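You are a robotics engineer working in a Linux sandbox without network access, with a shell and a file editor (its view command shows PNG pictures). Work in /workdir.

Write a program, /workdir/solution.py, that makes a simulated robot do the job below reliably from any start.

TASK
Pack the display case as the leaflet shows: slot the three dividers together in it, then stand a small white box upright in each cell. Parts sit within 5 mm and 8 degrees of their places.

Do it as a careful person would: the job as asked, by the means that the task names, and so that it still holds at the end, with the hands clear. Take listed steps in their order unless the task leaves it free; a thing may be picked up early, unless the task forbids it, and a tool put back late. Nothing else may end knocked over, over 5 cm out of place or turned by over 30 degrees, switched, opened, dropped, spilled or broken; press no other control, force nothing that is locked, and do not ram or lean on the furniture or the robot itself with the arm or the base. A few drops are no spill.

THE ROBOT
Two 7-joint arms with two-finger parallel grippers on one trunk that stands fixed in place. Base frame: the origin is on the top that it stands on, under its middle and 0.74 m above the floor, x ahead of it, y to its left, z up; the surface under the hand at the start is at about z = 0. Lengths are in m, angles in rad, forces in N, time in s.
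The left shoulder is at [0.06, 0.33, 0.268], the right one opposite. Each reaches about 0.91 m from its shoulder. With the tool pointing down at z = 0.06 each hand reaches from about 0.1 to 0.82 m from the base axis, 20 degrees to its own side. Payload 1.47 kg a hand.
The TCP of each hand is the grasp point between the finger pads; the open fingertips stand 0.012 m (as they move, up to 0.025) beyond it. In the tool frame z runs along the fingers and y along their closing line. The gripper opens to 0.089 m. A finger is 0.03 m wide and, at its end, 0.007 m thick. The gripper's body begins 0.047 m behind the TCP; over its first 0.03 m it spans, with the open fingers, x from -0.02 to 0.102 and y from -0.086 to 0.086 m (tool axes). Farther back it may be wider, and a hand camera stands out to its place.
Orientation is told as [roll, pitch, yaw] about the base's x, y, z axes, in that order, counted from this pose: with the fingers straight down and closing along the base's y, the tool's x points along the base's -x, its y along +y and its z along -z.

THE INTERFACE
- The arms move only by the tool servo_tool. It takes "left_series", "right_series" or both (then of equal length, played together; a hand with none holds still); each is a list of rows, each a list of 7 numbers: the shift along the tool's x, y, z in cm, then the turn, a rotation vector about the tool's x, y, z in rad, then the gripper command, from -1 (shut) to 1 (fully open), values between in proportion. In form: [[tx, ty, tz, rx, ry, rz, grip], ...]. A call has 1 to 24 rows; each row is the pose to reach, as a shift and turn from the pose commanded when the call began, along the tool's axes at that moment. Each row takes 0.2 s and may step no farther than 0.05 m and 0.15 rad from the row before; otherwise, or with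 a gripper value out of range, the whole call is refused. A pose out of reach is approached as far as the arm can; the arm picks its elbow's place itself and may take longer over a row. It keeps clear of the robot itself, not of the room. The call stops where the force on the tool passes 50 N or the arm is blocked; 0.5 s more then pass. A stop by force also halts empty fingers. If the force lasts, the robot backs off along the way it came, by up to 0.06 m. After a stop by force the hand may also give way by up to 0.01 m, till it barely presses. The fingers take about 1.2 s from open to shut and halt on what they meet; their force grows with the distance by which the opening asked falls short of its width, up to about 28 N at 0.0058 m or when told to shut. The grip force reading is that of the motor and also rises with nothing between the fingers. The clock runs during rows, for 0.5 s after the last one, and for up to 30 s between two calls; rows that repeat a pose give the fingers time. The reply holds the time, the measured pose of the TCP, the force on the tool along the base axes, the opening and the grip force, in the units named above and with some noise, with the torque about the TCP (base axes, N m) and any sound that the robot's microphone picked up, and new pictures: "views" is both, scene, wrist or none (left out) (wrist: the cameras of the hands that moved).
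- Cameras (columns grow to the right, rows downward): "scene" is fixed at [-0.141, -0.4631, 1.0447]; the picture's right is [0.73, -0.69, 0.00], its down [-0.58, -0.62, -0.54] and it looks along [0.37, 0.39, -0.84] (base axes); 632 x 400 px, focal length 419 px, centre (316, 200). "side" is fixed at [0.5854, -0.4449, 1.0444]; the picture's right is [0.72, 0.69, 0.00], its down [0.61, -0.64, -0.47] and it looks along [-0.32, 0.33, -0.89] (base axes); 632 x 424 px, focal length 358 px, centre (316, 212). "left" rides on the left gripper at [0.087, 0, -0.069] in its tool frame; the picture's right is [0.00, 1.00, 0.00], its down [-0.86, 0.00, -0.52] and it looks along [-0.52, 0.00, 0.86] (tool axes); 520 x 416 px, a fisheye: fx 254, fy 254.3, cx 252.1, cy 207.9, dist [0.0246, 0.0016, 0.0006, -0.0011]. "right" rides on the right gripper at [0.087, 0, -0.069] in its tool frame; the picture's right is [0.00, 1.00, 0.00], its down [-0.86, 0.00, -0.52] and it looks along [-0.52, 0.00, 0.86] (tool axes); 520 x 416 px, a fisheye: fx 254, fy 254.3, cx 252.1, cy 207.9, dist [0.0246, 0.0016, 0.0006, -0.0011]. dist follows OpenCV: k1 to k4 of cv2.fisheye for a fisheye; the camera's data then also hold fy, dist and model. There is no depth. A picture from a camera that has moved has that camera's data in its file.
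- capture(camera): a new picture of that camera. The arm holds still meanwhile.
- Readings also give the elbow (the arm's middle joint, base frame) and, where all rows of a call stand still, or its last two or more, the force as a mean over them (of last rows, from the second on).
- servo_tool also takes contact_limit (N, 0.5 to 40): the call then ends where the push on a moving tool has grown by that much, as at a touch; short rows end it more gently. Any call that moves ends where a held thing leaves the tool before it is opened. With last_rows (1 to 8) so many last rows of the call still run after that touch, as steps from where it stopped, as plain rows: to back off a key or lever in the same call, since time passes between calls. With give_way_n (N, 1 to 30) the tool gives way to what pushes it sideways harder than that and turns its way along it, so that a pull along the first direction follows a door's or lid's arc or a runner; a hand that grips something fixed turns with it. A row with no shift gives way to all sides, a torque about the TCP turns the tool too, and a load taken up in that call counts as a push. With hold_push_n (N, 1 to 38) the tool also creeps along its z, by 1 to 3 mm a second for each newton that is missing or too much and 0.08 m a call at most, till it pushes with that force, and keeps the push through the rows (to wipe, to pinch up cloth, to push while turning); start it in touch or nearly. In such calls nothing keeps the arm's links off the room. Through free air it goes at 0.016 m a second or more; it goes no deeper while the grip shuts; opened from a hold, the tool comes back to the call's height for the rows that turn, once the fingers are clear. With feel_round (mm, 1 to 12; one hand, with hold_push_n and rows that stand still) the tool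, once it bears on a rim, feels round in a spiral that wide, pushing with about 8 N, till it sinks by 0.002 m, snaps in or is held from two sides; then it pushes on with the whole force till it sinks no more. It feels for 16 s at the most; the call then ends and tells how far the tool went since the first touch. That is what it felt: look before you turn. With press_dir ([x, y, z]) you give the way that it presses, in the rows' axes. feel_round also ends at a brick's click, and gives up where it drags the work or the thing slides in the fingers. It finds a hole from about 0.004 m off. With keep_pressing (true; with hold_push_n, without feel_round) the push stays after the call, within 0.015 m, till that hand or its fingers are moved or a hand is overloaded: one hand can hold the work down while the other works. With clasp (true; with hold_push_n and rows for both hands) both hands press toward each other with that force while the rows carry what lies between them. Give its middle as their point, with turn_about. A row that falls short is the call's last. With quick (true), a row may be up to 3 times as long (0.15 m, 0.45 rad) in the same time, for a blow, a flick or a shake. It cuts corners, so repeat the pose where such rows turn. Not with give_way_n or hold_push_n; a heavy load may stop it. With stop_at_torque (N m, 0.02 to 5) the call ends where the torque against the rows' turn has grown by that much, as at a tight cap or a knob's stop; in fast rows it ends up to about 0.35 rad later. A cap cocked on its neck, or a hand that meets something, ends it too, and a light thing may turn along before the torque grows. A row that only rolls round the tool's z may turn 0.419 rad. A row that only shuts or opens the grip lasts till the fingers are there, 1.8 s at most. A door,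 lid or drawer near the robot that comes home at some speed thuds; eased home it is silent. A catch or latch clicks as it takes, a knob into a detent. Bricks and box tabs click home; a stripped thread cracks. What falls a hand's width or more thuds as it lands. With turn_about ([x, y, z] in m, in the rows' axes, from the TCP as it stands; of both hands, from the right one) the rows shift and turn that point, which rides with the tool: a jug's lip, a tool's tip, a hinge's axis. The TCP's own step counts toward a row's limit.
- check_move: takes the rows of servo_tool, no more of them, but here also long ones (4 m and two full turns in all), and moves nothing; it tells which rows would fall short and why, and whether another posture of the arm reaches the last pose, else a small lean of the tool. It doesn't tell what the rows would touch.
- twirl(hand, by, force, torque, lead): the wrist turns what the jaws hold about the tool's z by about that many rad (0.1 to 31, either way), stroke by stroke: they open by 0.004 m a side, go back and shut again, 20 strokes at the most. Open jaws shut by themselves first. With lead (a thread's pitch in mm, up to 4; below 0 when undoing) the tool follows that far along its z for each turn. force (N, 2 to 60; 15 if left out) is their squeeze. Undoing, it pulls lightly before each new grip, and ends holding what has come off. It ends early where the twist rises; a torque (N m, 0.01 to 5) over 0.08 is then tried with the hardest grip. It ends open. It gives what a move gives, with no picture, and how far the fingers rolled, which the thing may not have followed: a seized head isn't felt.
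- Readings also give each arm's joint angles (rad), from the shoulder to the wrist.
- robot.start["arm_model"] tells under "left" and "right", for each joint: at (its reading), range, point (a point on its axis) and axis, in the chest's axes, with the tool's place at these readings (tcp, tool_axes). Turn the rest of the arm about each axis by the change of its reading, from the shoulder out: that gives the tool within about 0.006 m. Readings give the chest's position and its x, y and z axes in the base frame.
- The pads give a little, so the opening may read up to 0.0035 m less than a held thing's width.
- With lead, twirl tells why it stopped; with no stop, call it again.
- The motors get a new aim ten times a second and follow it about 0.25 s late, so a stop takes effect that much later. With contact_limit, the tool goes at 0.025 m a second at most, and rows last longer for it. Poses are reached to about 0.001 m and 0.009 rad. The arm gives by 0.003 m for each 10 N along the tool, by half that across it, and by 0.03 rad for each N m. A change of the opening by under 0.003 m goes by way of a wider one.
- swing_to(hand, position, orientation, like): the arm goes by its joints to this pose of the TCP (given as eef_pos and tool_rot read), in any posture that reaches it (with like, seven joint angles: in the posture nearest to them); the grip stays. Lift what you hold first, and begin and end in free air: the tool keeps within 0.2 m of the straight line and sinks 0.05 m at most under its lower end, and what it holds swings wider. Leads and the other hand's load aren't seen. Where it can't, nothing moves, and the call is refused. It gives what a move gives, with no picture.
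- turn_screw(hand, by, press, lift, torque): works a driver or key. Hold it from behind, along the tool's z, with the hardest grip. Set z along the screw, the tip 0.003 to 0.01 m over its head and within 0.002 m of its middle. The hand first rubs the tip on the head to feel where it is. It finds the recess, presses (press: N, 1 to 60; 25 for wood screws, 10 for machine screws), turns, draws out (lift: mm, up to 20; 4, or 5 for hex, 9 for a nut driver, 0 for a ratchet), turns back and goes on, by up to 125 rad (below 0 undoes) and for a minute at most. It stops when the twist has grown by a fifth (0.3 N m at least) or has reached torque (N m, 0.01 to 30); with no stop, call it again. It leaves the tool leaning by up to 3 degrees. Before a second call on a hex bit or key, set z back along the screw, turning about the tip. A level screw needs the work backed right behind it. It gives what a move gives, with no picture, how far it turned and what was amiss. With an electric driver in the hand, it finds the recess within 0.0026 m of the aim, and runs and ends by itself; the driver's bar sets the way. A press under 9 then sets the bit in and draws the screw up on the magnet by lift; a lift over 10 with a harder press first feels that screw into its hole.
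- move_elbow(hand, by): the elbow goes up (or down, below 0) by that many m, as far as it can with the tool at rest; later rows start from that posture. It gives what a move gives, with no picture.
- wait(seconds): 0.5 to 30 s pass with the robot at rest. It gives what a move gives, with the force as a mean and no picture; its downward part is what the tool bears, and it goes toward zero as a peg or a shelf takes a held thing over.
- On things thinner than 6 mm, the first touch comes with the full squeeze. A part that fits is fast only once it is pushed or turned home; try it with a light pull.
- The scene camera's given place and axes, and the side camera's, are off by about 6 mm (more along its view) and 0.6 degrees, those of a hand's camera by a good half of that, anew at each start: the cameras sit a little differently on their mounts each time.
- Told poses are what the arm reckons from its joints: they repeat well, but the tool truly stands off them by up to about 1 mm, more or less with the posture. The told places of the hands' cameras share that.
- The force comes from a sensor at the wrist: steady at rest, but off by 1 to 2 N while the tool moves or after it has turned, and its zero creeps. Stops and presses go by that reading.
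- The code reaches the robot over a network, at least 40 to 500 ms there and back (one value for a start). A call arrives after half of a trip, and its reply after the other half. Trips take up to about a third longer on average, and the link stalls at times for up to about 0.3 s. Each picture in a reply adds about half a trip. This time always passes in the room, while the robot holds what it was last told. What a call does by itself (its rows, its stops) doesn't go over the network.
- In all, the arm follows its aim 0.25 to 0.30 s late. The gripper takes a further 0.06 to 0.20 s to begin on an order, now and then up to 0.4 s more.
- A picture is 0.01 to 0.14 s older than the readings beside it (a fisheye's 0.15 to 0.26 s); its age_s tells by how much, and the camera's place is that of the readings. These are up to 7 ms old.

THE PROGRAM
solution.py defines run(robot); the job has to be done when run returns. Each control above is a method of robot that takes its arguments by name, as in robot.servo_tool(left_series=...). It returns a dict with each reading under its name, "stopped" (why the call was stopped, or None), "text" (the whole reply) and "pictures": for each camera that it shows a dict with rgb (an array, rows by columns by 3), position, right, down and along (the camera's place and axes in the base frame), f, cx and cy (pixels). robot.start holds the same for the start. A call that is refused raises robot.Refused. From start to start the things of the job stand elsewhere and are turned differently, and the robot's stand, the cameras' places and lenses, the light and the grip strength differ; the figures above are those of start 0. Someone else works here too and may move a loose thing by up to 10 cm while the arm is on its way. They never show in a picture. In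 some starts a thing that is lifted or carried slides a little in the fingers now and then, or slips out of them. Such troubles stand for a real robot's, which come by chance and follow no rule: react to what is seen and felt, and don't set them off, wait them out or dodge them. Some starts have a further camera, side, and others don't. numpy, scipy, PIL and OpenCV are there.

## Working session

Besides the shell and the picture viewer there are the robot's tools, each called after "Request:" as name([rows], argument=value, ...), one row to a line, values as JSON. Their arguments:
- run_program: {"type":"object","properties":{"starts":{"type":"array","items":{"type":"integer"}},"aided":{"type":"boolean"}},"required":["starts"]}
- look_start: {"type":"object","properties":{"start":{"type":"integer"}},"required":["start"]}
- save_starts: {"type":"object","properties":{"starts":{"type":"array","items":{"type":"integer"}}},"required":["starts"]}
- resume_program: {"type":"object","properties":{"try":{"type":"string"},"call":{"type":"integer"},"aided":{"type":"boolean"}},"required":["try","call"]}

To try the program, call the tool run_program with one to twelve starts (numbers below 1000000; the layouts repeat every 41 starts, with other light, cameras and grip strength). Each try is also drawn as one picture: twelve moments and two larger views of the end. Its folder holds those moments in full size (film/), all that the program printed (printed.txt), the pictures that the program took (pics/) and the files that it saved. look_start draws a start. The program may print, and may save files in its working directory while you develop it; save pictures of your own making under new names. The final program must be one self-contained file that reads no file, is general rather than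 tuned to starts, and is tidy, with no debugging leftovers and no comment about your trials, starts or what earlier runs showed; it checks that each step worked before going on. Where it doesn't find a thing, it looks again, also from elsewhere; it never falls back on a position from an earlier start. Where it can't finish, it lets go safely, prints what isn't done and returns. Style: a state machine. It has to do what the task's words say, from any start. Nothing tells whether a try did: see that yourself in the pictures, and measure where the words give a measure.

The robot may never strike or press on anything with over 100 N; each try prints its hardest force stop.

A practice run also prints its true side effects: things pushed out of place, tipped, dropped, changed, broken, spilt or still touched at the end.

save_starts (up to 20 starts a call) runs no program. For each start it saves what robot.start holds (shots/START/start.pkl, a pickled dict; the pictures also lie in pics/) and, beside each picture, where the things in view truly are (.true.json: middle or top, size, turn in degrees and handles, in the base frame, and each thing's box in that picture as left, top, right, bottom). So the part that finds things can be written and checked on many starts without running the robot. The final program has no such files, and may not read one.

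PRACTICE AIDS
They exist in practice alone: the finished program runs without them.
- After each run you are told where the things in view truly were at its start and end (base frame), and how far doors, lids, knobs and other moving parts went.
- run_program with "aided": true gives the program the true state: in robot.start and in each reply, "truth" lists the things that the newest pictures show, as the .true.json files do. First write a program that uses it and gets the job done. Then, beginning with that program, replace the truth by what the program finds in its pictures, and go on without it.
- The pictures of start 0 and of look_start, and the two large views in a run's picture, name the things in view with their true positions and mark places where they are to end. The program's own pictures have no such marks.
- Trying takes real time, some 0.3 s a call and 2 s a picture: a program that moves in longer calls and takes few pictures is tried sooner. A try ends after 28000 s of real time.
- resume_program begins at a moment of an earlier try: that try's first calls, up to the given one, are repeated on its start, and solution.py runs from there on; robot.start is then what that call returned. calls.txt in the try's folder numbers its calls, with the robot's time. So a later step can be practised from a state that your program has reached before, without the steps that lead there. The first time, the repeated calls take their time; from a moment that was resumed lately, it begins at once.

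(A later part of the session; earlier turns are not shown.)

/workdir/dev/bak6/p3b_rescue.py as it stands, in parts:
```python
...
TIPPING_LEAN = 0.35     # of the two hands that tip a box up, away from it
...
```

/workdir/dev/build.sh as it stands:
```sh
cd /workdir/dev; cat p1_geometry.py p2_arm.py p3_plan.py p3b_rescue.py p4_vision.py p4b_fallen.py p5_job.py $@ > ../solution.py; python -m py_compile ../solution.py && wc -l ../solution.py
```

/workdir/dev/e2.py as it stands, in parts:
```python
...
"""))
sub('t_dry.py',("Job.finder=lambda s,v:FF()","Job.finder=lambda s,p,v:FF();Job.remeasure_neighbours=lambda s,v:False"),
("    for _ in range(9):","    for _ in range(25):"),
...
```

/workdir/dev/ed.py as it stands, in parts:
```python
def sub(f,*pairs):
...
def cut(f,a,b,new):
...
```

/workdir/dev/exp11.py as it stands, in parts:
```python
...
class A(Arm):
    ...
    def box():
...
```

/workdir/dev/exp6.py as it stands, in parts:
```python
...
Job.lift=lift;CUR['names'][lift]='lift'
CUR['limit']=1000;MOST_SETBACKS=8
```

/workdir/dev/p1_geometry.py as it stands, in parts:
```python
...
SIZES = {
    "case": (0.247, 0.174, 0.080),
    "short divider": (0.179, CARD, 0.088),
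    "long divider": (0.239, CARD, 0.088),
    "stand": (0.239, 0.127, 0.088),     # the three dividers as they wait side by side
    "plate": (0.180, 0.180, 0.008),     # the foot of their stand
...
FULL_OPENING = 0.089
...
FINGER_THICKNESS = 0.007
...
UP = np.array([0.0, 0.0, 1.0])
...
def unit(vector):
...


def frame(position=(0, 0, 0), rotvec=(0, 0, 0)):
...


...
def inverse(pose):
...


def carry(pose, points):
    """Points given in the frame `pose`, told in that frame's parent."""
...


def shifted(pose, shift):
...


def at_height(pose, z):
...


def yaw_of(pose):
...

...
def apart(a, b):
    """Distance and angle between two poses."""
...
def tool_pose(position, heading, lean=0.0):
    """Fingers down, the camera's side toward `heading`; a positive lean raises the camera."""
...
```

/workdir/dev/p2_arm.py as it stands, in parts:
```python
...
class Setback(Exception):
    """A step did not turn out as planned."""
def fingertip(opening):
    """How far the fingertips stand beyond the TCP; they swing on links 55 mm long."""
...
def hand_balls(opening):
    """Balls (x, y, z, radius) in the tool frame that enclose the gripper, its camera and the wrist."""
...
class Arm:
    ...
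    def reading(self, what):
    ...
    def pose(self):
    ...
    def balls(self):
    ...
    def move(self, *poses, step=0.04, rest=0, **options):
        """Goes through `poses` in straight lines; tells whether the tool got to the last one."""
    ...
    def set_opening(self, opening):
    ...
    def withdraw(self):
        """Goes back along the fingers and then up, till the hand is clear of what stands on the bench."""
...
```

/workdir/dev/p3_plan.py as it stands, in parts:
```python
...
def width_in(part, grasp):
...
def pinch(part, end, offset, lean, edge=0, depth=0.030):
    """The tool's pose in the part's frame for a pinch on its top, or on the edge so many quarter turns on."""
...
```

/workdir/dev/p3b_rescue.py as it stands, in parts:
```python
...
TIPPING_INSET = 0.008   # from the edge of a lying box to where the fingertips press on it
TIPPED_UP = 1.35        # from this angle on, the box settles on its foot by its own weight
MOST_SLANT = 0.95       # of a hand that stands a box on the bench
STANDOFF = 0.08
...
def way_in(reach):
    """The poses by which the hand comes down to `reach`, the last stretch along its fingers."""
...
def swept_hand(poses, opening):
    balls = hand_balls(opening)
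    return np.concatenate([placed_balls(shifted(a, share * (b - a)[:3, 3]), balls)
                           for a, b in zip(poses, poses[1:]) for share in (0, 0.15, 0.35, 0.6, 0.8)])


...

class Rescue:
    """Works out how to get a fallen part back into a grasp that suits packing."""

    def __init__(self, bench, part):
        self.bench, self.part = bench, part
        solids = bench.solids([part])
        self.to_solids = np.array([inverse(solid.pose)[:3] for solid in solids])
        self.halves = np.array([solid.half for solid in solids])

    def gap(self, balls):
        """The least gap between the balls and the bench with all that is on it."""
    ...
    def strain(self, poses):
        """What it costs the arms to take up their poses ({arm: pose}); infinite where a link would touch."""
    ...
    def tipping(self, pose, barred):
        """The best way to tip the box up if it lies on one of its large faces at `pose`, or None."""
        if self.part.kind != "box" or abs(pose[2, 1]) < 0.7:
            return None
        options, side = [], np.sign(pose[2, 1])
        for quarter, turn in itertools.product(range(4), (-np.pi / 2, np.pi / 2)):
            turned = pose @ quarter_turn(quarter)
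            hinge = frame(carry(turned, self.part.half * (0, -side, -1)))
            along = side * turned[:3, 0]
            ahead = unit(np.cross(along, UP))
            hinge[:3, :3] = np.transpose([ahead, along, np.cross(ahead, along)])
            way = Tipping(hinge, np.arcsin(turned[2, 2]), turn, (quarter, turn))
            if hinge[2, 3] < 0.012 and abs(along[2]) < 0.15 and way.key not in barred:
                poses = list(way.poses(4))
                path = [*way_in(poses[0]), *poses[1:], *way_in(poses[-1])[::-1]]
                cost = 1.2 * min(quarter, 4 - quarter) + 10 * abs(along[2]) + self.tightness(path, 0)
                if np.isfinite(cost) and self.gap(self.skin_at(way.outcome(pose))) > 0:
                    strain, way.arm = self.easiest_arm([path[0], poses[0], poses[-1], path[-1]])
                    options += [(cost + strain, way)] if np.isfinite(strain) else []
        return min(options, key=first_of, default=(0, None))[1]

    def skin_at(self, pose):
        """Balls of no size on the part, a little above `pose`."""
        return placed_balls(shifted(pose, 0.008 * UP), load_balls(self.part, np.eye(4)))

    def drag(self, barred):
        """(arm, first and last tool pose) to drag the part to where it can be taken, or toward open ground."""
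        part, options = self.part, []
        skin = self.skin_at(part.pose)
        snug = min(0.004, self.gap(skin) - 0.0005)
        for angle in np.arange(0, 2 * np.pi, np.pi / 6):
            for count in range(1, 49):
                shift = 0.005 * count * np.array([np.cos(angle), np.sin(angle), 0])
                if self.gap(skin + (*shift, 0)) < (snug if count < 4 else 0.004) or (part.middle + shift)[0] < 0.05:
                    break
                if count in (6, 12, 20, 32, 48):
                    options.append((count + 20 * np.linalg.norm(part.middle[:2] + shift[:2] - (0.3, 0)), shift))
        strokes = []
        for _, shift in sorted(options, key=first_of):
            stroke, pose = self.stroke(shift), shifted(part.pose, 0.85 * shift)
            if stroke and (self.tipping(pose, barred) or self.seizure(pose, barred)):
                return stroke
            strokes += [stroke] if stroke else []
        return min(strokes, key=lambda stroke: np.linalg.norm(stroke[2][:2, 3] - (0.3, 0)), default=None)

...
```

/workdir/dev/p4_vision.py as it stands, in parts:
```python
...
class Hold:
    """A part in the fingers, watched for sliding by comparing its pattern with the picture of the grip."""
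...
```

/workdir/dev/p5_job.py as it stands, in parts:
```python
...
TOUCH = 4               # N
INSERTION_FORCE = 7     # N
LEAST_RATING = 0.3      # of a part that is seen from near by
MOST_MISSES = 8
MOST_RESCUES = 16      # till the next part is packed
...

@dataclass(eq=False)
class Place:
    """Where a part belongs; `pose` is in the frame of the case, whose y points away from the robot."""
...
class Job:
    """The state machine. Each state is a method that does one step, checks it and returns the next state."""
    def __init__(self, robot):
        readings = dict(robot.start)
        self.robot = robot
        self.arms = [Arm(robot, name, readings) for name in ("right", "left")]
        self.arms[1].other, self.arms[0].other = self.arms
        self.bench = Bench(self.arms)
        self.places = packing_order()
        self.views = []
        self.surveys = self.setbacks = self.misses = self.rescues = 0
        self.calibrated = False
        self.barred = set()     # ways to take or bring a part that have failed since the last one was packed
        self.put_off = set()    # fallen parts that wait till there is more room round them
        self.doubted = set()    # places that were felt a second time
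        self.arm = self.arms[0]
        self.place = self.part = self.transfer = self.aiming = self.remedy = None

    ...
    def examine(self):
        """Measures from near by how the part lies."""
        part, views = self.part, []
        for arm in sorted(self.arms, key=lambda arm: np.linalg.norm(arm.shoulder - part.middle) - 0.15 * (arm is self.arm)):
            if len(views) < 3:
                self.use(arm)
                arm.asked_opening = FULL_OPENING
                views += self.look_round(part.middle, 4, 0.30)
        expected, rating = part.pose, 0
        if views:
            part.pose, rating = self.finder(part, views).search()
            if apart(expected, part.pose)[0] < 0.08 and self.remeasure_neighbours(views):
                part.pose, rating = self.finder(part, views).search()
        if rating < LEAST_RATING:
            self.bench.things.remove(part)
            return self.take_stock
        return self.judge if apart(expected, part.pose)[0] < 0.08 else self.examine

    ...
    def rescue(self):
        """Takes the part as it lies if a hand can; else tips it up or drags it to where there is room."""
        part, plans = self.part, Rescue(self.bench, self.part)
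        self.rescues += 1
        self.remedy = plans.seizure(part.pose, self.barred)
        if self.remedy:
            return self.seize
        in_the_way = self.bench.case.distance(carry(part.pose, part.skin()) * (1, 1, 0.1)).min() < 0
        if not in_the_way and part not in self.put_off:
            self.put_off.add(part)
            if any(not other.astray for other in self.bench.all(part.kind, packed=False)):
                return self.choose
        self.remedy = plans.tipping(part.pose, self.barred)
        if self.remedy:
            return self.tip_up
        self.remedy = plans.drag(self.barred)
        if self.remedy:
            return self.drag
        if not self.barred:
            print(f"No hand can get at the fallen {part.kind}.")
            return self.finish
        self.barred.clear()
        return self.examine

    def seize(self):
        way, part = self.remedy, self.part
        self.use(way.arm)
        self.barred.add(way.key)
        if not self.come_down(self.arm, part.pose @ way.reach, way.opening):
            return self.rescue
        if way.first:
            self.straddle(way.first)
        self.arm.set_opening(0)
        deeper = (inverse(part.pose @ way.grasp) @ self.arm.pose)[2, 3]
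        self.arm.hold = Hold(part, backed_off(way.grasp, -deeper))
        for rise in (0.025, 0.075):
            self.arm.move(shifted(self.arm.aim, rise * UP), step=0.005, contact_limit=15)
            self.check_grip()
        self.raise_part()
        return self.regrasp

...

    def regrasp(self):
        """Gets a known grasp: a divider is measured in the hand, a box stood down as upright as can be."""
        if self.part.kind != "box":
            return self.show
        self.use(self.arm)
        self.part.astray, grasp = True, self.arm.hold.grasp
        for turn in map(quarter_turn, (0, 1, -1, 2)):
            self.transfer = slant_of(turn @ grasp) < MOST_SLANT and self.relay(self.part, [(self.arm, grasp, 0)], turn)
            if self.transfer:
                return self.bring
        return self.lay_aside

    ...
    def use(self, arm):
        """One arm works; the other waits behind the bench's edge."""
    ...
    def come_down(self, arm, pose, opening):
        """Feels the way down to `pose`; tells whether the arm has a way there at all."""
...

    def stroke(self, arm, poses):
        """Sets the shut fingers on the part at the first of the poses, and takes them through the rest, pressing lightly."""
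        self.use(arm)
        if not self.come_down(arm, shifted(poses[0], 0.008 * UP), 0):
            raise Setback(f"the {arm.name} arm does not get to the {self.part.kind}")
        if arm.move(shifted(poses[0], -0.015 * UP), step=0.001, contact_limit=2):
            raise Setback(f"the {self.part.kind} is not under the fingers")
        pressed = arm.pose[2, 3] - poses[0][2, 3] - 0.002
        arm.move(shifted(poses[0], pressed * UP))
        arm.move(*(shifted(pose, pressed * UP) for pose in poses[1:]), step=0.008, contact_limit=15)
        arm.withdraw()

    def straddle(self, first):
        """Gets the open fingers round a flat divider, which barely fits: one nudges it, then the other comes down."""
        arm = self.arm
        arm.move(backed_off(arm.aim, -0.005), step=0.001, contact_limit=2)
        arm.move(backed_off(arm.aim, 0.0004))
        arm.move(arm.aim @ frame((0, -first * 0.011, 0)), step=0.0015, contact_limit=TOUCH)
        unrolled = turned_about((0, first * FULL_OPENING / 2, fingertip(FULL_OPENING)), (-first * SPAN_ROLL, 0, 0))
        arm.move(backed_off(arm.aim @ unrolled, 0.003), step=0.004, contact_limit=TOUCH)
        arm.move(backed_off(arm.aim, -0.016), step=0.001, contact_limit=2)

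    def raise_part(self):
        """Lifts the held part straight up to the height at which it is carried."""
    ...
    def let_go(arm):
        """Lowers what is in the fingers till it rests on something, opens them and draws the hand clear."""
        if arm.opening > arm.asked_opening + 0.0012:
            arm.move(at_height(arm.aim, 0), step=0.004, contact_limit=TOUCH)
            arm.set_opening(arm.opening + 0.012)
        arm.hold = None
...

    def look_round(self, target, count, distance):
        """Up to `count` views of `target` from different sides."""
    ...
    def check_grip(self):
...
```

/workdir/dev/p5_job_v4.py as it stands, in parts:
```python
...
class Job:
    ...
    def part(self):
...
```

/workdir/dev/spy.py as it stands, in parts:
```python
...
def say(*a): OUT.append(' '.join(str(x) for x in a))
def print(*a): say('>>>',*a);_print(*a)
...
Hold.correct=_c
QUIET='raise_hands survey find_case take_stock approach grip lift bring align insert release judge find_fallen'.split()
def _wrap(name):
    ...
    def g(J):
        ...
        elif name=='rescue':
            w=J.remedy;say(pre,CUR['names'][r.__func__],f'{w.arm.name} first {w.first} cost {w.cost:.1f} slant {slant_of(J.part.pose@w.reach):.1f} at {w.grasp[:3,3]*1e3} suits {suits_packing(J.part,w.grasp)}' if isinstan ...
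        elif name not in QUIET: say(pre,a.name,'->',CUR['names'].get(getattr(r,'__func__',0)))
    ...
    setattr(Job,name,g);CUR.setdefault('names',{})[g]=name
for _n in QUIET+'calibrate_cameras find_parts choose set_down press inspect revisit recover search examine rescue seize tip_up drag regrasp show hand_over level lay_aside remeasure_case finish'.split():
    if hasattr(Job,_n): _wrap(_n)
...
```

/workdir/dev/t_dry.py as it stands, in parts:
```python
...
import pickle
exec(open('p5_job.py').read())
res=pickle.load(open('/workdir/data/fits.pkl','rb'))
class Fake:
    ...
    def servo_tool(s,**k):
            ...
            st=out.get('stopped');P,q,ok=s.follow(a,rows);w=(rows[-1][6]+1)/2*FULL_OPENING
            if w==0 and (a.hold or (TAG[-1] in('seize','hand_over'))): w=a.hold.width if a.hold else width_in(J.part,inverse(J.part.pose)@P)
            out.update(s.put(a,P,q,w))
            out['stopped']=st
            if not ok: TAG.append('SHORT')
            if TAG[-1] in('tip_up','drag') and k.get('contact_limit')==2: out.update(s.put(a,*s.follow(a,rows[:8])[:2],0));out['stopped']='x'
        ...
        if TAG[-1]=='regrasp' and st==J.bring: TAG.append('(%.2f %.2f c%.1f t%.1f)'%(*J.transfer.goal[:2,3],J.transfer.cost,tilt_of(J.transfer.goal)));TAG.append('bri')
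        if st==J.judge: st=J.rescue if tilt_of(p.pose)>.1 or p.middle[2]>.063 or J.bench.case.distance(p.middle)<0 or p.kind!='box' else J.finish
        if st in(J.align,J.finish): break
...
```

```bash
cd /workdir/dev && mkdir -p bak7 && cp p*.py spy.py bak7/ && cat > e5.py <<'EOF'
from ed import *
f='p3b_rescue.py'
sub(f,("TIPPED_UP = 1.35        # from this angle on, the box settles on its foot by its own weight\n",
"TIPPING_END = -0.030    # where they have got to, from that edge's foot, when the box is raised\n"
"TIPPING_LEAN = 0.5      # of that hand, away from the rising box\n"
"RAISED = 0.74           # the angle at which the box then stands\n"),
("    balls = hand_balls(opening)\n    return np.concatenate","    balls = hand_balls(opening)\n    balls[balls[:, 3] > 0.015, 3] += 0.004\n    return np.concatenate"))
cut(f,"@dataclass\nclass Tipping:","class Rescue:",'''def spot_of(pose):
    return tuple((pose[:2, 3] / 0.04).round())


@dataclass
class Tipping:
    """The shut fingers press on a lying box by one edge and draw it back, as one tips a book off a shelf."""
    hinge: np.ndarray   # on the edge below, which stays on the bench; x is level, toward the end that rises
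    risen: float        # the angle at which the box lies
    turn: float         # of the hand, from the hinge's x
    arm: Arm = None
    grasp: np.ndarray = None    # in which the other hand takes the raised end, if it gets there

    @property
    def key(self):
        return spot_of(self.hinge), self.turn

    def stroke(self):
        """The tool's first and last pose."""
        x, _, z = carry(frame(rotvec=(0, -self.risen, 0)), (TIPPING_INSET, 0, SIZES["box"][1]))
        hand = tool_pose((FINGER_THICKNESS, 0, fingertip(0)), self.turn)
        return [self.hinge @ frame((tips, 0, z), (0, -TIPPING_LEAN, 0)) @ hand for tips in (x, TIPPING_END)]

    def follow_through(self, tool):
        """The poses by which the tool goes on to push the foot of the box under it."""
        return [shifted(tool, self.hinge[:3, :3] @ shift) for shift in ((-0.004, 0, -0.003), (0.004, 0, -0.035))]

    def outcome(self, pose, angle):
        return self.hinge @ frame(rotvec=(0, self.risen - angle, 0)) @ inverse(self.hinge) @ pose


''')
cut(f,"            way = Tipping(hinge,","    def skin_at(",'''            way = Tipping(hinge, np.arcsin(turned[2, 2]), turn)
            if hinge[2, 3] < 0.012 and abs(along[2]) < 0.15 and way.key not in barred:
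                detour = 1.2 * min(quarter, 4 - quarter) + 10 * abs(along[2])
                options += [(cost + detour, option) for cost, option in self.casts(way, pose, quarter)]
        return min(options, key=first_of, default=(0, None))[1]

    def casts(self, way, pose, edge):
        """The tipping with each arm that can do it, and its cost; with one hand alone it often fails."""
        first, last = way.stroke()
        down = way.follow_through(last)
        path = [*way_in(first), last, *down, *way_in(down[-1])[::-1]]
        tightness, raised = self.tightness(path, 0), way.outcome(pose, RAISED)
        for arm in self.bench.arms if np.isfinite(tightness) and self.gap(self.skin_at(raised)) > 0 else ():
            cost = tightness + max(self.strain({arm: tool}) for tool in (path[0], first, down[-1]))
            if not np.isfinite(cost):
                continue
            if self.gap(self.skin_at(way.outcome(pose, np.pi / 2))) > 0:
                yield cost + 10, replace(way, arm=arm)
            for end, lean in itertools.product((0, np.pi), (0, 0.35, -0.35)):
                grasp = pinch(self.part, end, 0, lean, edge)
                way_there = way_in(raised @ grasp)
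                extra = 2 * abs(lean) + self.tightness([*way_there, shifted(way_there[-1], 0.1 * UP)], FULL_OPENING)
                extra += max(self.strain({arm: last, arm.other: tool}) for tool in (arm.other.aside, *way_there[::2]))
                if np.isfinite(extra):
                    yield cost + extra, replace(way, arm=arm, grasp=grasp)

''')
sub(f,("            strokes += [stroke] if stroke else []\n","            strokes += [stroke] if stroke and spot_of(pose) not in barred else []\n"))
f='p5_job.py'
cut(f,"        if not self.barred:\n            print(f\"No hand","    def seize(",'''        if not self.barred and part in self.doubted:
            print(f"No hand can get at the fallen {part.kind}.")
            return self.finish
        self.barred.clear()
        self.doubted.add(part)
        return self.examine

''')
cut(f,"        for rise in (0.025, 0.075):","    def regrasp(",'''        return self.lift_out

    def lift_out(self):
        self.check_grip()
        self.use(self.arm)
        for rise in (0.025, 0.075):
            self.arm.move(shifted(self.arm.aim, rise * UP), step=0.005, contact_limit=15)
            self.check_grip()
        self.raise_part()
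        return self.regrasp

    def tip_up(self):
        """Raises one end of a lying box; a box that only slides holds the fingers back instead of pushing them on."""
        way = self.remedy
        self.barred.add(way.key)
        back, _, up = self.stroke(way.arm, *way.stroke()) @ way.hinge[:3, :3]
        if up < 2 or back > 0.15 * up:
            raise Setback("the box has not risen")
        self.part.pose = way.outcome(self.part.pose, RAISED)
        return self.push_upright if way.grasp is None else self.catch

    def catch(self):
        """The other hand takes the raised end, lightly as long as the first one presses on the box."""
        part, grasp, presser, self.arm = self.part, self.remedy.grasp, self.arm, self.arm.other
        if not self.come_down(self.arm, part.pose @ grasp, FULL_OPENING):
            raise Setback(f"the {self.arm.name} arm does not get to the raised box")
        self.arm.set_opening(width_in(part, grasp) - 0.001)
        presser.withdraw()
        self.arm.set_opening(0)
        self.arm.hold = Hold(part, grasp)
        return self.lift_out

    def push_upright(self):
        self.arm.move(*self.remedy.follow_through(self.arm.aim), step=0.004, contact_limit=STROKE_FORCE)
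        self.arm.withdraw()
        return self.examine

    def drag(self):
        arm, start, end = self.remedy
        self.barred.add(spot_of(self.part.pose))
        self.stroke(arm, start, end)
        arm.withdraw()
        self.part.pose = shifted(self.part.pose, (end - start)[:3, 3])
        return self.examine

''')
cut(f,"    def stroke(self, arm, poses):","    def straddle(",'''    def stroke(self, arm, start, end):
        """Presses the shut fingers on the part and takes them from `start` to `end`; gives the force on them there."""
        self.use(arm)
        if not self.come_down(arm, shifted(start, 0.008 * UP), 0):
            raise Setback(f"the {arm.name} arm does not get to the {self.part.kind}")
        unloaded = arm.reading("force")
        if arm.move(shifted(start, -0.015 * UP), step=0.001, contact_limit=2):
            raise Setback(f"the {self.part.kind} is not under the fingers")
        end = at_height(end, arm.aim[2, 3])
        arm.move(end, step=max(0.0015, apart(arm.aim, end)[0] / 23.5), hold_push_n=STROKE_FORCE)
        arm.aim = arm.pose
        return arm.reading("force") - unloaded

''')
sub(f,("INSERTION_FORCE = 7     # N\n","INSERTION_FORCE = 7     # N\nSTROKE_FORCE = 8        # N\n"),
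("# places that were felt a second time","# places and fallen parts that were checked a second time"),
("        if arm.opening > arm.asked_opening + 0.0012:\n","        arm.set_opening(arm.asked_opening)\n        if arm.opening > arm.asked_opening + 0.0012:\n"),
("views += self.look_round(part.middle, 4, 0.30)","views += self.look_round(part.middle, *((6, 0.26) if part in self.doubted else (4, 0.30)))"))
sub('spy.py',("(w.arm.name,w.key[0],round(w.turn),round(float(w.risen),2))","(w.arm.name,round(np.degrees(yaw_of(w.hinge))),round(float(w.risen),2),'alone' if w.grasp is None else 'two')"),
("seize tip_up drag","seize lift_out catch push_upright tip_up drag"),("insert release judge","insert release judge"),
("QUIET='raise","_st=Job.stroke\ndef st(J,a,s,e):\n    f=_st(J,a,s,e);d=unit((s-e)[:3,3]);say('   F',round(f@d,1),round(f[2],1));return f\nJob.stroke=st\nQUIET='raise"))
sub('t_dry.py',("(TAG[-1] in('seize','hand_over'))","(TAG[-1] in('seize','hand_over') or TAG[-1]=='catch' and a is J.arm)"),
("            out['stopped']=st\n","            out['stopped']=st;out[a.name+'_force']=(0,0,8*('hold_push_n' in k))\n"),
("        if st==J.judge:","        if TAG[-1]=='push_upright': p.pose=J.remedy.outcome(p.pose,J.remedy.risen+np.pi/2-RAISED)\n        if st==J.judge:"))
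EOF
python e5.py && sh build.sh spy.py exp6.py && export OMP_NUM_THREADS=1 && (timeout 560 python t_dry.py 0 > /tmp/d0.txt 2>&1 & timeout 560 python t_dry.py 1 > /tmp/d1.txt 2>&1; wait); cat /tmp/d0.txt /tmp/d1.txt | sed 's/rescue seize lift_out regrasp/RSR/g;s/examine\.*/E/g' | cut -c1-220
```

```text
2584 ../solution.py
82 43 box .... rescue tip_up catch lift_out regrasp (0.50 0.48 c0.0 t1.6) bri bring set_down E RSR (0.54 -0.24 c0.2 t0.0) bri bring set_down E 11s
82 77 box .... rescue tip_up catch lift_out regrasp (0.34 -0.20 c0.0 t1.6) bri bring set_down E RSR (0.42 -0.20 c0.0 t0.0) bri bring set_down E 10s
83 31 lon .... RSR show.. level. bring 1s
83 52 box .... RSR (0.54 -0.24 c0.2 t0.0) bri bring set_down E 5s
83 73 box .... rescue tip_up push_upright E RSR (0.30 -0.04 c0.0 t0.0) bri bring set_down E 7s
85 238 box .... rescue drag E rescue tip_up push_upright E RSR (0.46 0.08 c0.2 t0.0) bri bring set_down E 13s
85 364 box .... RSR (0.46 0.08 c0.1 t0.0) bri bring set_down E 6s
86 60 box .... RSR (0.38 -0.08 c0.0 t0.0) bri bring set_down E 5s
86 290 box .... RSR (0.34 -0.12 c0.0 t0.0) bri bring set_down E 6s
89 41 box .... rescue drag E rescue tip_up push_upright E RSR (0.42 0.08 c0.0 t0.0) bri bring set_down E 10s
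89 198 box .... RSR (0.42 0.08 c0.0 t0.0) bri bring set_down E 9s
92 29 lon .... RSR show.. hand_over show.. level. bring 2s
92 55 box .... RSR (0.54 -0.36 c0.0 t0.0) bri bring set_down E 5s
93 21 sho .... RSR show.. hand_over show.. level. bring 3s
93 41 lon .... RSR show.. hand_over show.. level. bring 7s
93 61 box .... RSR (0.54 -0.04 c0.1 t0.0) bri bring set_down E 6s
94 31 lon .... RSR show.. level. bring 2s
94 54 box .... RSR (0.22 -0.04 c0.0 t0.0) bri bring set_down E 4s
94 74 box .... RSR (0.22 -0.04 c0.0 t1.6) bri bring set_down E RSR (0.22 -0.08 c0.2 t0.0) bri bring set_down E 9s
98 38 lon .... RSR show x.. level. bring 5s
98 58 box .... RSR (0.54 -0.32 c0.2 t0.0) bri bring set_down E 4s
82 60 box .... rescue tip_up catch lift_out regrasp (0.38 -0.20 c0.0 t1.6) bri bring set_down E RSR (0.38 -0.20 c0.0 t0.0) bri bring set_down E 12s
83 21 sho .... RSR show.. level. bring 1s
83 42 lon .... RSR show.. level. bring 5s
83 62 box .... RSR (0.42 -0.08 c0.0 t0.0) bri bring set_down E 4s
85 41 box .... RSR (0.46 0.08 c0.0 t0.0) bri bring set_down E 4s
85 249 box .... RSR (0.46 0.08 c0.0 t0.0) bri bring set_down E 3s
86 43 box .... RSR (0.42 -0.48 c2.1 t0.0) bri bring set_down E 3s
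86 280 box .... rescue tip_up catch lift_out regrasp (0.46 -0.16 c0.0 t0.0) bri bring set_down E 6s
86 300 box .... rescue tip_up catch lift_out regrasp (0.34 -0.12 c0.0 t0.0) bri bring set_down E 6s
89 58 box .... RSR (0.42 0.08 c0.0 t0.0) bri bring set_down E 4s
91 56 box .... rescue tip_up push_upright E RSR (0.42 -0.16 c0.0 t3.1) bri bring set_down E RSR (0.42 -0.16 c0.0 t1.6) bri bring set_down E RSR (0.42 -0.16 c0.0 t0.0) bri bring set_down 16s
92 45 box .... rescue drag E rescue tip_up catch lift_out regrasp (0.34 -0.48 c0.0 t1.6) bri bring set_down E RSR (0.38 -0.48 c0.0 t0.0) bri bring set_down E 9s
92 69 box .... RSR (0.46 -0.16 c0.0 t0.0) bri bring set_down E 4s
93 31 lon .... RSR show.. x level [the left arm cannot hold the long divider up] 5s
93 51 box .... RSR (0.26 -0.24 c0.0 t0.0) bri bring set_down E 5s
94 21 sho .... RSR show.. level. bring 3s
94 41 lon .... RSR show.. hand_over show.. level. bring 7s
94 64 box .... rescue tip_up push_upright E RSR (0.26 -0.08 c0.0 t0.0) bri bring set_down E 7s
96 22 sho .... RSR show.. level. bring 1s
98 48 box .... RSR (0.42 -0.32 c0.0 t0.0) bri bring set_down E 4s
98 68 box .... rescue tip_up catch lift_out regrasp (0.54 -0.24 c0.0 t1.6) bri bring set_down E RSR (0.54 -0.24 c0.0 t0.0) bri bring set_down E 8s
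```

```bash
cd /workdir/dev && sed -i "s/CUR\['limit'\]=1000/CUR['limit']=1300/" exp6.py && sh build.sh spy.py exp6.py
```

```text
2584 ../solution.py
```

Request:
run_program(starts=[112,113,114,115,116,117,118,119,120,121,122,123], aided=true)

```text
start 112: the program ran to its end; ended at 191 s after 97 calls; force stops 0; side effects: cocktail box is still touched; picture: runs/031_start112/film.png
truly, at the start (base frame, m): short divider middle [0.163, 0.473, 0.052], turned -79.0 degrees; long divider middle [0.224, 0.485, 0.052], turned -79.0 degrees; long divider middle [0.285, 0.498, 0.052], turned -79.0 degrees; small white box middle [0.298, -0.106, 0.058], turned -164.0 degrees; small white box middle [0.202, -0.271, 0.058], turned -104.0 degrees; small white box middle [0.13, -0.012, 0.058], turned 90.0 degrees; small white box middle [0.308, -0.249, 0.058], turned -70.0 degrees; small white box middle [0.468, -0.068, 0.058], turned -22.0 degrees; small white box middle [0.446, -0.254, 0.058], turned 171.0 degrees; leaflet middle [0.576, 0.241, 0.133], turned -77.0 degrees; display case middle [0.285, 0.15, 0.04], turned -90.0 degrees; divider stand middle [0.224, 0.485, 0.015], turned -79.0 degrees
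truly, at the end (base frame, m): short divider middle [0.163, 0.473, 0.052], turned -79.0 degrees; long divider middle [0.224, 0.485, 0.052], turned -79.0 degrees; long divider middle [0.285, 0.498, 0.052], turned -79.0 degrees; small white box middle [0.298, -0.106, 0.058], turned -164.0 degrees; small white box middle [0.202, -0.271, 0.058], turned -104.0 degrees; small white box middle [0.13, -0.011, 0.202], turned 90.0 degrees; small white box middle [0.308, -0.249, 0.058], turned -70.0 degrees; small white box middle [0.468, -0.068, 0.058], turned -22.0 degrees; small white box middle [0.446, -0.254, 0.058], turned 171.0 degrees; display case middle [0.285, 0.15, 0.04], turned -90.0 degrees

start 113: the program ran to its end; ended at 181 s after 94 calls; force stops 0; side effects: cocktail box is still touched; picture: runs/031_start113/film.png
truly, at the start (base frame, m): short divider middle [0.267, 0.45, 0.052], turned -90.0 degrees; long divider middle [0.329, 0.449, 0.052], turned -90.0 degrees; long divider middle [0.391, 0.449, 0.052], turned -90.0 degrees; small white box middle [0.144, -0.062, 0.058], turned 77.0 degrees; small white box middle [0.212, -0.218, 0.058], turned 17.0 degrees; small white box middle [0.398, -0.078, 0.058], turned -169.0 degrees; small white box middle [0.347, -0.23, 0.058], turned 57.0 degrees; small white box middle [0.491, -0.243, 0.058], turned -76.0 degrees; small white box middle [0.448, 0.077, 0.058], turned 99.0 degrees; leaflet middle [0.617, 0.143, 0.133], turned -93.0 degrees; divider stand middle [0.329, 0.449, 0.015], turned -90.0 degrees; display case middle [0.285, 0.15, 0.04], turned -90.0 degrees
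truly, at the end (base frame, m): short divider middle [0.267, 0.45, 0.052], turned -90.0 degrees; long divider middle [0.329, 0.449, 0.052], turned -90.0 degrees; long divider middle [0.391, 0.449, 0.052], turned -90.0 degrees; small white box middle [0.144, -0.062, 0.058], turned 77.0 degrees; small white box middle [0.212, -0.218, 0.058], turned 17.0 degrees; small white box middle [0.398, -0.078, 0.058], turned -169.0 degrees; small white box middle [0.347, -0.23, 0.058], turned 57.0 degrees; small white box middle [0.491, -0.243, 0.058], turned -76.0 degrees; small white box middle [0.448, 0.076, 0.203], turned 99.0 degrees; leaflet middle [0.617, 0.143, 0.133], turned -93.0 degrees; display case middle [0.285, 0.15, 0.04], turned -90.0 degrees

start 114: the program ran to its end; ended at 228 s after 121 calls; force stops 0; side effects: cocktail box is still touched; picture: runs/031_start114/film.png
truly, at the start (base frame, m): short divider middle [0.321, 0.465, 0.052], turned -83.0 degrees; long divider middle [0.383, 0.473, 0.052], turned -83.0 degrees; long divider middle [0.444, 0.481, 0.052], turned -83.0 degrees; small white box middle [0.127, 0.129, 0.058], turned -107.0 degrees; small white box middle [0.153, -0.119, 0.058], turned -115.0 degrees; small white box middle [0.463, 0.146, 0.058], turned -91.0 degrees; small white box middle [0.428, -0.124, 0.058], turned -105.0 degrees; small white box middle [0.288, -0.13, 0.058], turned 68.0 degrees; small white box middle [0.379, -0.301, 0.058], turned -35.0 degrees; divider stand middle [0.383, 0.473, 0.015], turned -83.0 degrees; leaflet middle [0.619, 0.17, 0.133], turned -90.0 degrees; display case middle [0.285, 0.15, 0.04], turned -90.0 degrees; marker pen middle [0.62, -0.42, 0.009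], turned -25.0 degrees
truly, at the end (base frame, m): short divider middle [0.321, 0.465, 0.052], turned -83.0 degrees; long divider middle [0.383, 0.473, 0.052], turned -83.0 degrees; long divider middle [0.444, 0.481, 0.052], turned -83.0 degrees; small white box middle [0.127, 0.129, 0.058], turned -107.0 degrees; small white box middle [0.153, -0.119, 0.203], turned -115.0 degrees; small white box middle [0.463, 0.146, 0.058], turned -91.0 degrees; small white box middle [0.428, -0.124, 0.058], turned -105.0 degrees; small white box middle [0.288, -0.13, 0.058], turned 68.0 degrees; small white box middle [0.379, -0.301, 0.058], turned -35.0 degrees; display case middle [0.285, 0.15, 0.04], turned -90.0 degrees

start 115: the program ran to its end; ended at 1309 s after 652 calls; force stops 0; side effects: none; picture: runs/031_start115/film.png
truly, at the start (base frame, m): short divider middle [0.157, 0.484, 0.052], turned -66.0 degrees; long divider middle [0.214, 0.508, 0.052], turned -66.0 degrees; long divider middle [0.271, 0.533, 0.052], turned -66.0 degrees; small white box middle [0.184, -0.147, 0.058], turned 79.0 degrees; small white box middle [0.21, -0.305, 0.058], turned -167.0 degrees; small white box middle [0.223, -0.039, 0.058], turned 1.0 degrees; small white box middle [0.361, -0.241, 0.058], turned -93.0 degrees; small white box middle [0.368, -0.106, 0.058], turned 97.0 degrees; small white box middle [0.557, -0.23, 0.058], turned 37.0 degrees; leaflet middle [0.53, 0.122, 0.133], turned -88.0 degrees; display case middle [0.285, 0.15, 0.04], turned -90.0 degrees; divider stand middle [0.214, 0.508, 0.015], turned -66.0 degrees
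truly, at the end (base frame, m): short divider middle [0.157, 0.484, 0.052], turned -66.0 degrees; long divider middle [0.214, 0.508, 0.052], turned -66.0 degrees; long divider middle [0.271, 0.533, 0.052], turned -66.0 degrees; small white box middle [0.498, -0.39, 0.058], turned 0.0 degrees; small white box middle [0.21, -0.305, 0.058], turned -167.0 degrees; small white box middle [0.134, -0.028, 0.025], turned 45.0 degrees; small white box middle [0.361, -0.241, 0.058], turned -93.0 degrees; small white box middle [0.368, -0.106, 0.058], turned 97.0 degrees; small white box middle [0.557, -0.23, 0.058], turned 37.0 degrees; display case middle [0.285, 0.15, 0.04], turned -90.0 degrees; leaflet middle [0.53, 0.122, 0.133], turned -88.0 degrees

start 116: the program ran to its end; ended at 952 s after 406 calls; force stops 0; side effects: none; picture: runs/031_start116/film.png
truly, at the start (base frame, m): short divider middle [0.173, 0.5, 0.052], turned -82.0 degrees; long divider middle [0.235, 0.509, 0.052], turned -82.0 degrees; long divider middle [0.296, 0.517, 0.052], turned -82.0 degrees; small white box middle [0.13, 0.093, 0.058], turned 102.0 degrees; small white box middle [0.25, -0.072, 0.058], turned -80.0 degrees; small white box middle [0.342, 0.036, 0.058], turned -81.0 degrees; small white box middle [0.453, -0.217, 0.058], turned 171.0 degrees; small white box middle [0.093, -0.095, 0.058], turned 75.0 degrees; small white box middle [0.554, -0.078, 0.058], turned -155.0 degrees; leaflet middle [0.535, 0.391, 0.133], turned -89.0 degrees; display case middle [0.285, 0.25, 0.04], turned -90.0 degrees; divider stand middle [0.235, 0.509, 0.015], turned -82.0 degrees; marker pen middle [0.62, -0.32, 0.009], turned -25.0 degrees
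truly, at the end (base frame, m): short divider middle [0.173, 0.5, 0.052], turned -82.0 degrees; long divider middle [0.235, 0.509, 0.052], turned -82.0 degrees; long divider middle [0.296, 0.517, 0.052], turned -82.0 degrees; small white box middle [0.363, -0.083, 0.025], turned -90.0 degrees; small white box middle [0.25, -0.072, 0.058], turned -80.0 degrees; small white box middle [0.342, 0.036, 0.058], turned -81.0 degrees; small white box middle [0.453, -0.217, 0.058], turned 171.0 degrees; small white box middle [0.093, -0.095, 0.058], turned 75.0 degrees; small white box middle [0.554, -0.078, 0.058], turned -155.0 degrees; display case middle [0.285, 0.25, 0.04], turned -90.0 degrees; marker pen middle [0.62, -0.32, 0.009], turned -25.0 degrees

start 117: the program ran to its end; ended at 1240 s after 594 calls; force stops 0; side effects: none; picture: runs/031_start117/film.png
truly, at the start (base frame, m): short divider middle [0.207, 0.086, 0.052], turned -85.0 degrees; long divider middle [0.269, 0.091, 0.052], turned -85.0 degrees; long divider middle [0.331, 0.097, 0.052], turned -85.0 degrees; small white box middle [0.534, -0.583, 0.058], turned 106.0 degrees; small white box middle [0.122, -0.495, 0.058], turned 4.0 degrees; small white box middle [0.327, -0.502, 0.058], turned 158.0 degrees; small white box middle [0.304, -0.679, 0.058], turned -142.0 degrees; small white box middle [0.47, -0.372, 0.058], turned 85.0 degrees; small white box middle [0.132, -0.716, 0.058], turned -140.0 degrees; leaflet middle [0.635, -0.194, 0.133], turned -91.0 degrees; display case middle [0.285, -0.25, 0.04], turned -90.0 degrees; divider stand middle [0.269, 0.091, 0.015], turned -85.0 degrees
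truly, at the end (base frame, m): short divider middle [0.207, 0.086, 0.052], turned -85.0 degrees; long divider middle [0.269, 0.091, 0.052], turned -85.0 degrees; long divider middle [0.329, 0.096, 0.052], turned -85.0 degrees; small white box middle [0.534, -0.583, 0.058], turned 106.0 degrees; small white box middle [0.122, -0.495, 0.058], turned 4.0 degrees; small white box middle [0.327, -0.502, 0.058], turned 158.0 degrees; small white box middle [0.306, -0.678, 0.058], turned -143.0 degrees; small white box middle [0.5, 0.202, 0.058], turned 90.0 degrees; small white box middle [0.181, -0.613, 0.024], turned -147.0 degrees; display case middle [0.285, -0.25, 0.04], turned -90.0 degrees

start 118: the program ran to its end; ended at 1244 s after 630 calls; force stops 0; side effects: none; picture: runs/031_start118/film.png
truly, at the start (base frame, m): short divider middle [0.166, 0.532, 0.052], turned -57.0 degrees; long divider middle [0.218, 0.565, 0.052], turned -57.0 degrees; long divider middle [0.271, 0.598, 0.052], turned -57.0 degrees; small white box middle [0.121, 0.007, 0.058], turned 135.0 degrees; small white box middle [0.153, -0.149, 0.058], turned 119.0 degrees; small white box middle [0.438, 0.255, 0.058], turned 121.0 degrees; small white box middle [0.302, -0.128, 0.058], turned -132.0 degrees; small white box middle [0.421, 0.029, 0.058], turned -40.0 degrees; small white box middle [0.614, -0.063, 0.058], turned -50.0 degrees; display case middle [0.285, 0.25, 0.04], turned -90.0 degrees; leaflet middle [0.622, 0.293, 0.133], turned -91.0 degrees; divider stand middle [0.218, 0.565, 0.015], turned -57.0 degrees
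truly, at the end (base frame, m): short divider middle [0.166, 0.532, 0.052], turned -57.0 degrees; long divider middle [0.218, 0.565, 0.052], turned -57.0 degrees; long divider middle [0.271, 0.598, 0.052], turned -57.0 degrees; small white box middle [0.121, 0.007, 0.058], turned 135.0 degrees; small white box middle [0.34, -0.32, 0.058], turned -45.0 degrees; small white box middle [0.461, -0.2, 0.058], turned -90.0 degrees; small white box middle [0.302, -0.128, 0.058], turned -132.0 degrees; small white box middle [0.5, -0.441, 0.058], turned -108.0 degrees; small white box middle [0.614, -0.063, 0.058], turned -50.0 degrees; pen middle [0.62, -0.63, 0.005], turned -70.0 degrees; marker pen middle [0.62, -0.32, 0.009], turned -25.0 degrees

start 119: the program ran to its end; ended at 1322 s after 658 calls; force stops 0; side effects: none; picture: runs/031_start119/film.png
truly, at the start (base frame, m): short divider middle [0.181, 0.532, 0.052], turned -95.0 degrees; long divider middle [0.243, 0.526, 0.052], turned -95.0 degrees; long divider middle [0.304, 0.521, 0.052], turned -95.0 degrees; small white box middle [0.156, -0.022, 0.058], turned 18.0 degrees; small white box middle [0.162, -0.171, 0.058], turned -127.0 degrees; small white box middle [0.309, -0.019, 0.058], turned -158.0 degrees; small white box middle [0.294, -0.267, 0.058], turned -164.0 degrees; small white box middle [0.507, -0.037, 0.058], turned 4.0 degrees; small white box middle [0.422, -0.221, 0.058], turned -105.0 degrees; leaflet middle [0.57, 0.35, 0.133], turned -80.0 degrees; divider stand middle [0.243, 0.526, 0.015], turned -95.0 degrees; display case middle [0.285, 0.25, 0.04], turned -90.0 degrees; marker pen middle [0.62, -0.32, 0.009], turned -25.0 degrees
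truly, at the end (base frame, m): short divider middle [0.181, 0.532, 0.052], turned -95.0 degrees; long divider middle [0.243, 0.526, 0.052], turned -95.0 degrees; long divider middle [0.304, 0.521, 0.052], turned -95.0 degrees; small white box middle [0.156, -0.022, 0.058], turned 18.0 degrees; small white box middle [0.162, -0.171, 0.058], turned -127.0 degrees; small white box middle [0.309, -0.019, 0.058], turned -158.0 degrees; small white box middle [0.294, -0.267, 0.058], turned -164.0 degrees; small white box middle [0.54, 0.0, 0.058], turned 90.0 degrees; small white box middle [0.422, -0.221, 0.058], turned -105.0 degrees; display case middle [0.285, 0.25, 0.04], turned -90.0 degrees; leaflet middle [0.571, 0.36, 0.133], turned -80.0 degrees

start 120: the program ran to its end; ended at 203 s after 95 calls; force stops 0; side effects: cocktail box is still touched; picture: runs/031_start120/film.png
truly, at the start (base frame, m): short divider middle [0.206, 0.545, 0.052], turned -72.0 degrees; long divider middle [0.265, 0.564, 0.052], turned -72.0 degrees; long divider middle [0.324, 0.583, 0.052], turned -72.0 degrees; small white box middle [0.175, 0.02, 0.058], turned 169.0 degrees; small white box middle [0.102, -0.173, 0.058], turned 164.0 degrees; small white box middle [0.456, -0.014, 0.058], turned -167.0 degrees; small white box middle [0.384, -0.154, 0.058], turned 109.0 degrees; small white box middle [0.448, 0.3, 0.058], turned 17.0 degrees; small white box middle [0.131, -0.061, 0.058], turned 4.0 degrees; divider stand middle [0.265, 0.564, 0.015], turned -72.0 degrees; display case middle [0.285, 0.25, 0.04], turned -90.0 degrees; leaflet middle [0.63, 0.283, 0.133], turned -91.0 degrees
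truly, at the end (base frame, m): short divider middle [0.206, 0.545, 0.052], turned -72.0 degrees; long divider middle [0.265, 0.564, 0.052], turned -72.0 degrees; long divider middle [0.324, 0.583, 0.052], turned -72.0 degrees; small white box middle [0.175, 0.02, 0.058], turned 169.0 degrees; small white box middle [0.102, -0.173, 0.058], turned 164.0 degrees; small white box middle [0.456, -0.014, 0.058], turned -167.0 degrees; small white box middle [0.384, -0.154, 0.058], turned 109.0 degrees; small white box middle [0.448, 0.299, 0.203], turned 17.0 degrees; small white box middle [0.131, -0.061, 0.058], turned 4.0 degrees; leaflet middle [0.63, 0.283, 0.133], turned -91.0 degrees; display case middle [0.285, 0.25, 0.04], turned -90.0 degrees; divider stand middle [0.265, 0.564, 0.015], turned -72.0 degrees

start 121: the program ran to its end; ended at 940 s after 522 calls; force stops 0; side effects: cocktail box is still touched; picture: runs/031_start121/film.png
truly, at the start (base frame, m): short divider middle [0.182, 0.478, 0.052], turned -73.0 degrees; long divider middle [0.241, 0.496, 0.052], turned -73.0 degrees; long divider middle [0.301, 0.514, 0.052], turned -73.0 degrees; small white box middle [0.22, -0.059, 0.058], turned -144.0 degrees; small white box middle [0.485, -0.148, 0.058], turned -136.0 degrees; small white box middle [0.163, -0.204, 0.058], turned -118.0 degrees; small white box middle [0.336, -0.169, 0.058], turned -105.0 degrees; small white box middle [0.434, -0.001, 0.058], turned 106.0 degrees; small white box middle [0.43, -0.336, 0.058], turned -37.0 degrees; leaflet middle [0.602, 0.218, 0.133], turned -87.0 degrees; display case middle [0.285, 0.15, 0.04], turned -90.0 degrees; divider stand middle [0.241, 0.496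, 0.015], turned -73.0 degrees
truly, at the end (base frame, m): short divider middle [0.182, 0.478, 0.052], turned -73.0 degrees; long divider middle [0.241, 0.496, 0.052], turned -73.0 degrees; long divider middle [0.301, 0.514, 0.052], turned -73.0 degrees; small white box middle [0.22, -0.059, 0.058], turned -144.0 degrees; small white box middle [0.485, -0.148, 0.058], turned -136.0 degrees; small white box middle [0.163, -0.204, 0.058], turned -118.0 degrees; small white box middle [0.336, -0.169, 0.058], turned -105.0 degrees; small white box middle [0.462, 0.0, 0.058], turned -90.0 degrees; small white box middle [0.43, -0.336, 0.058], turned -37.0 degrees; display case middle [0.285, 0.15, 0.04], turned -90.0 degrees; leaflet middle [0.602, 0.218, 0.133], turned -87.0 degrees

start 122: the program ran to its end; ended at 1257 s after 529 calls; force stops 0; side effects: none; picture: runs/031_start122/film.png
truly, at the start (base frame, m): short divider middle [0.134, 0.571, 0.052], turned -60.0 degrees; long divider middle [0.187, 0.603, 0.052], turned -60.0 degrees; long divider middle [0.241, 0.634, 0.052], turned -60.0 degrees; small white box middle [0.176, 0.048, 0.058], turned 119.0 degrees; small white box middle [0.262, -0.143, 0.058], turned 143.0 degrees; small white box middle [0.291, 0.031, 0.058], turned -85.0 degrees; small white box middle [0.476, 0.041, 0.058], turned -69.0 degrees; small white box middle [0.444, 0.202, 0.058], turned 117.0 degrees; small white box middle [0.392, -0.162, 0.058], turned 119.0 degrees; divider stand middle [0.187, 0.603, 0.015], turned -60.0 degrees; display case middle [0.285, 0.25, 0.04], turned -90.0 degrees; leaflet middle [0.62, 0.356, 0.133], turned -87.0 degrees
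truly, at the end (base frame, m): short divider middle [0.134, 0.571, 0.052], turned -60.0 degrees; long divider middle [0.187, 0.603, 0.052], turned -60.0 degrees; long divider middle [0.241, 0.634, 0.052], turned -60.0 degrees; small white box middle [0.577, -0.03, 0.025], turned 137.0 degrees; small white box middle [0.262, -0.143, 0.058], turned 143.0 degrees; small white box middle [0.291, 0.031, 0.058], turned -85.0 degrees; small white box middle [0.476, 0.041, 0.058], turned -69.0 degrees; small white box middle [0.444, 0.202, 0.058], turned 117.0 degrees; small white box middle [0.392, -0.162, 0.058], turned 119.0 degrees; display case middle [0.285, 0.25, 0.04], turned -90.0 degrees; leaflet middle [0.62, 0.356, 0.133], turned -87.0 degrees; marker pen middle [0.62, -0.32, 0.009], turned -25.0 degrees

start 123: the program ran to its end; ended at 1467 s after 629 calls; force stops 0; side effects: cocktail box is still touched; picture: runs/031_start123/film.png
truly, at the start (base frame, m): short divider middle [0.191, 0.439, 0.052], turned -96.0 degrees; long divider middle [0.252, 0.433, 0.052], turned -96.0 degrees; long divider middle [0.314, 0.427, 0.052], turned -96.0 degrees; small white box middle [0.408, 0.034, 0.058], turned 77.0 degrees; small white box middle [0.057, -0.206, 0.058], turned 139.0 degrees; small white box middle [0.195, -0.149, 0.058], turned -129.0 degrees; small white box middle [0.331, -0.174, 0.058], turned -156.0 degrees; small white box middle [0.4, 0.186, 0.058], turned -96.0 degrees; small white box middle [0.564, -0.308, 0.058], turned -113.0 degrees; marker pen middle [0.57, -0.47, 0.009], turned -25.0 degrees; divider stand middle [0.252, 0.433, 0.015], turned -96.0 degrees; masking tape middle [0.57, 0.67, 0.013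], turned -90.0 degrees
truly, at the end (base frame, m): short divider middle [0.191, 0.439, 0.052], turned -96.0 degrees; long divider middle [0.252, 0.433, 0.052], turned -96.0 degrees; long divider middle [0.314, 0.427, 0.052], turned -96.0 degrees; small white box middle [0.408, 0.034, 0.058], turned 77.0 degrees; small white box middle [0.057, -0.206, 0.058], turned 139.0 degrees; small white box middle [0.195, -0.149, 0.058], turned -129.0 degrees; small white box middle [0.331, -0.174, 0.058], turned -156.0 degrees; small white box middle [0.4, 0.186, 0.058], turned -96.0 degrees; small white box middle [0.415, -0.286, 0.054], turned -45.0 degrees; marker pen middle [0.57, -0.47, 0.009], turned -25.0 degrees; leaflet middle [0.581, 0.136, 0.133], turned -90.0 degrees; display case middle [0.235, 0.1, 0.04], turned -90.0 degrees
```

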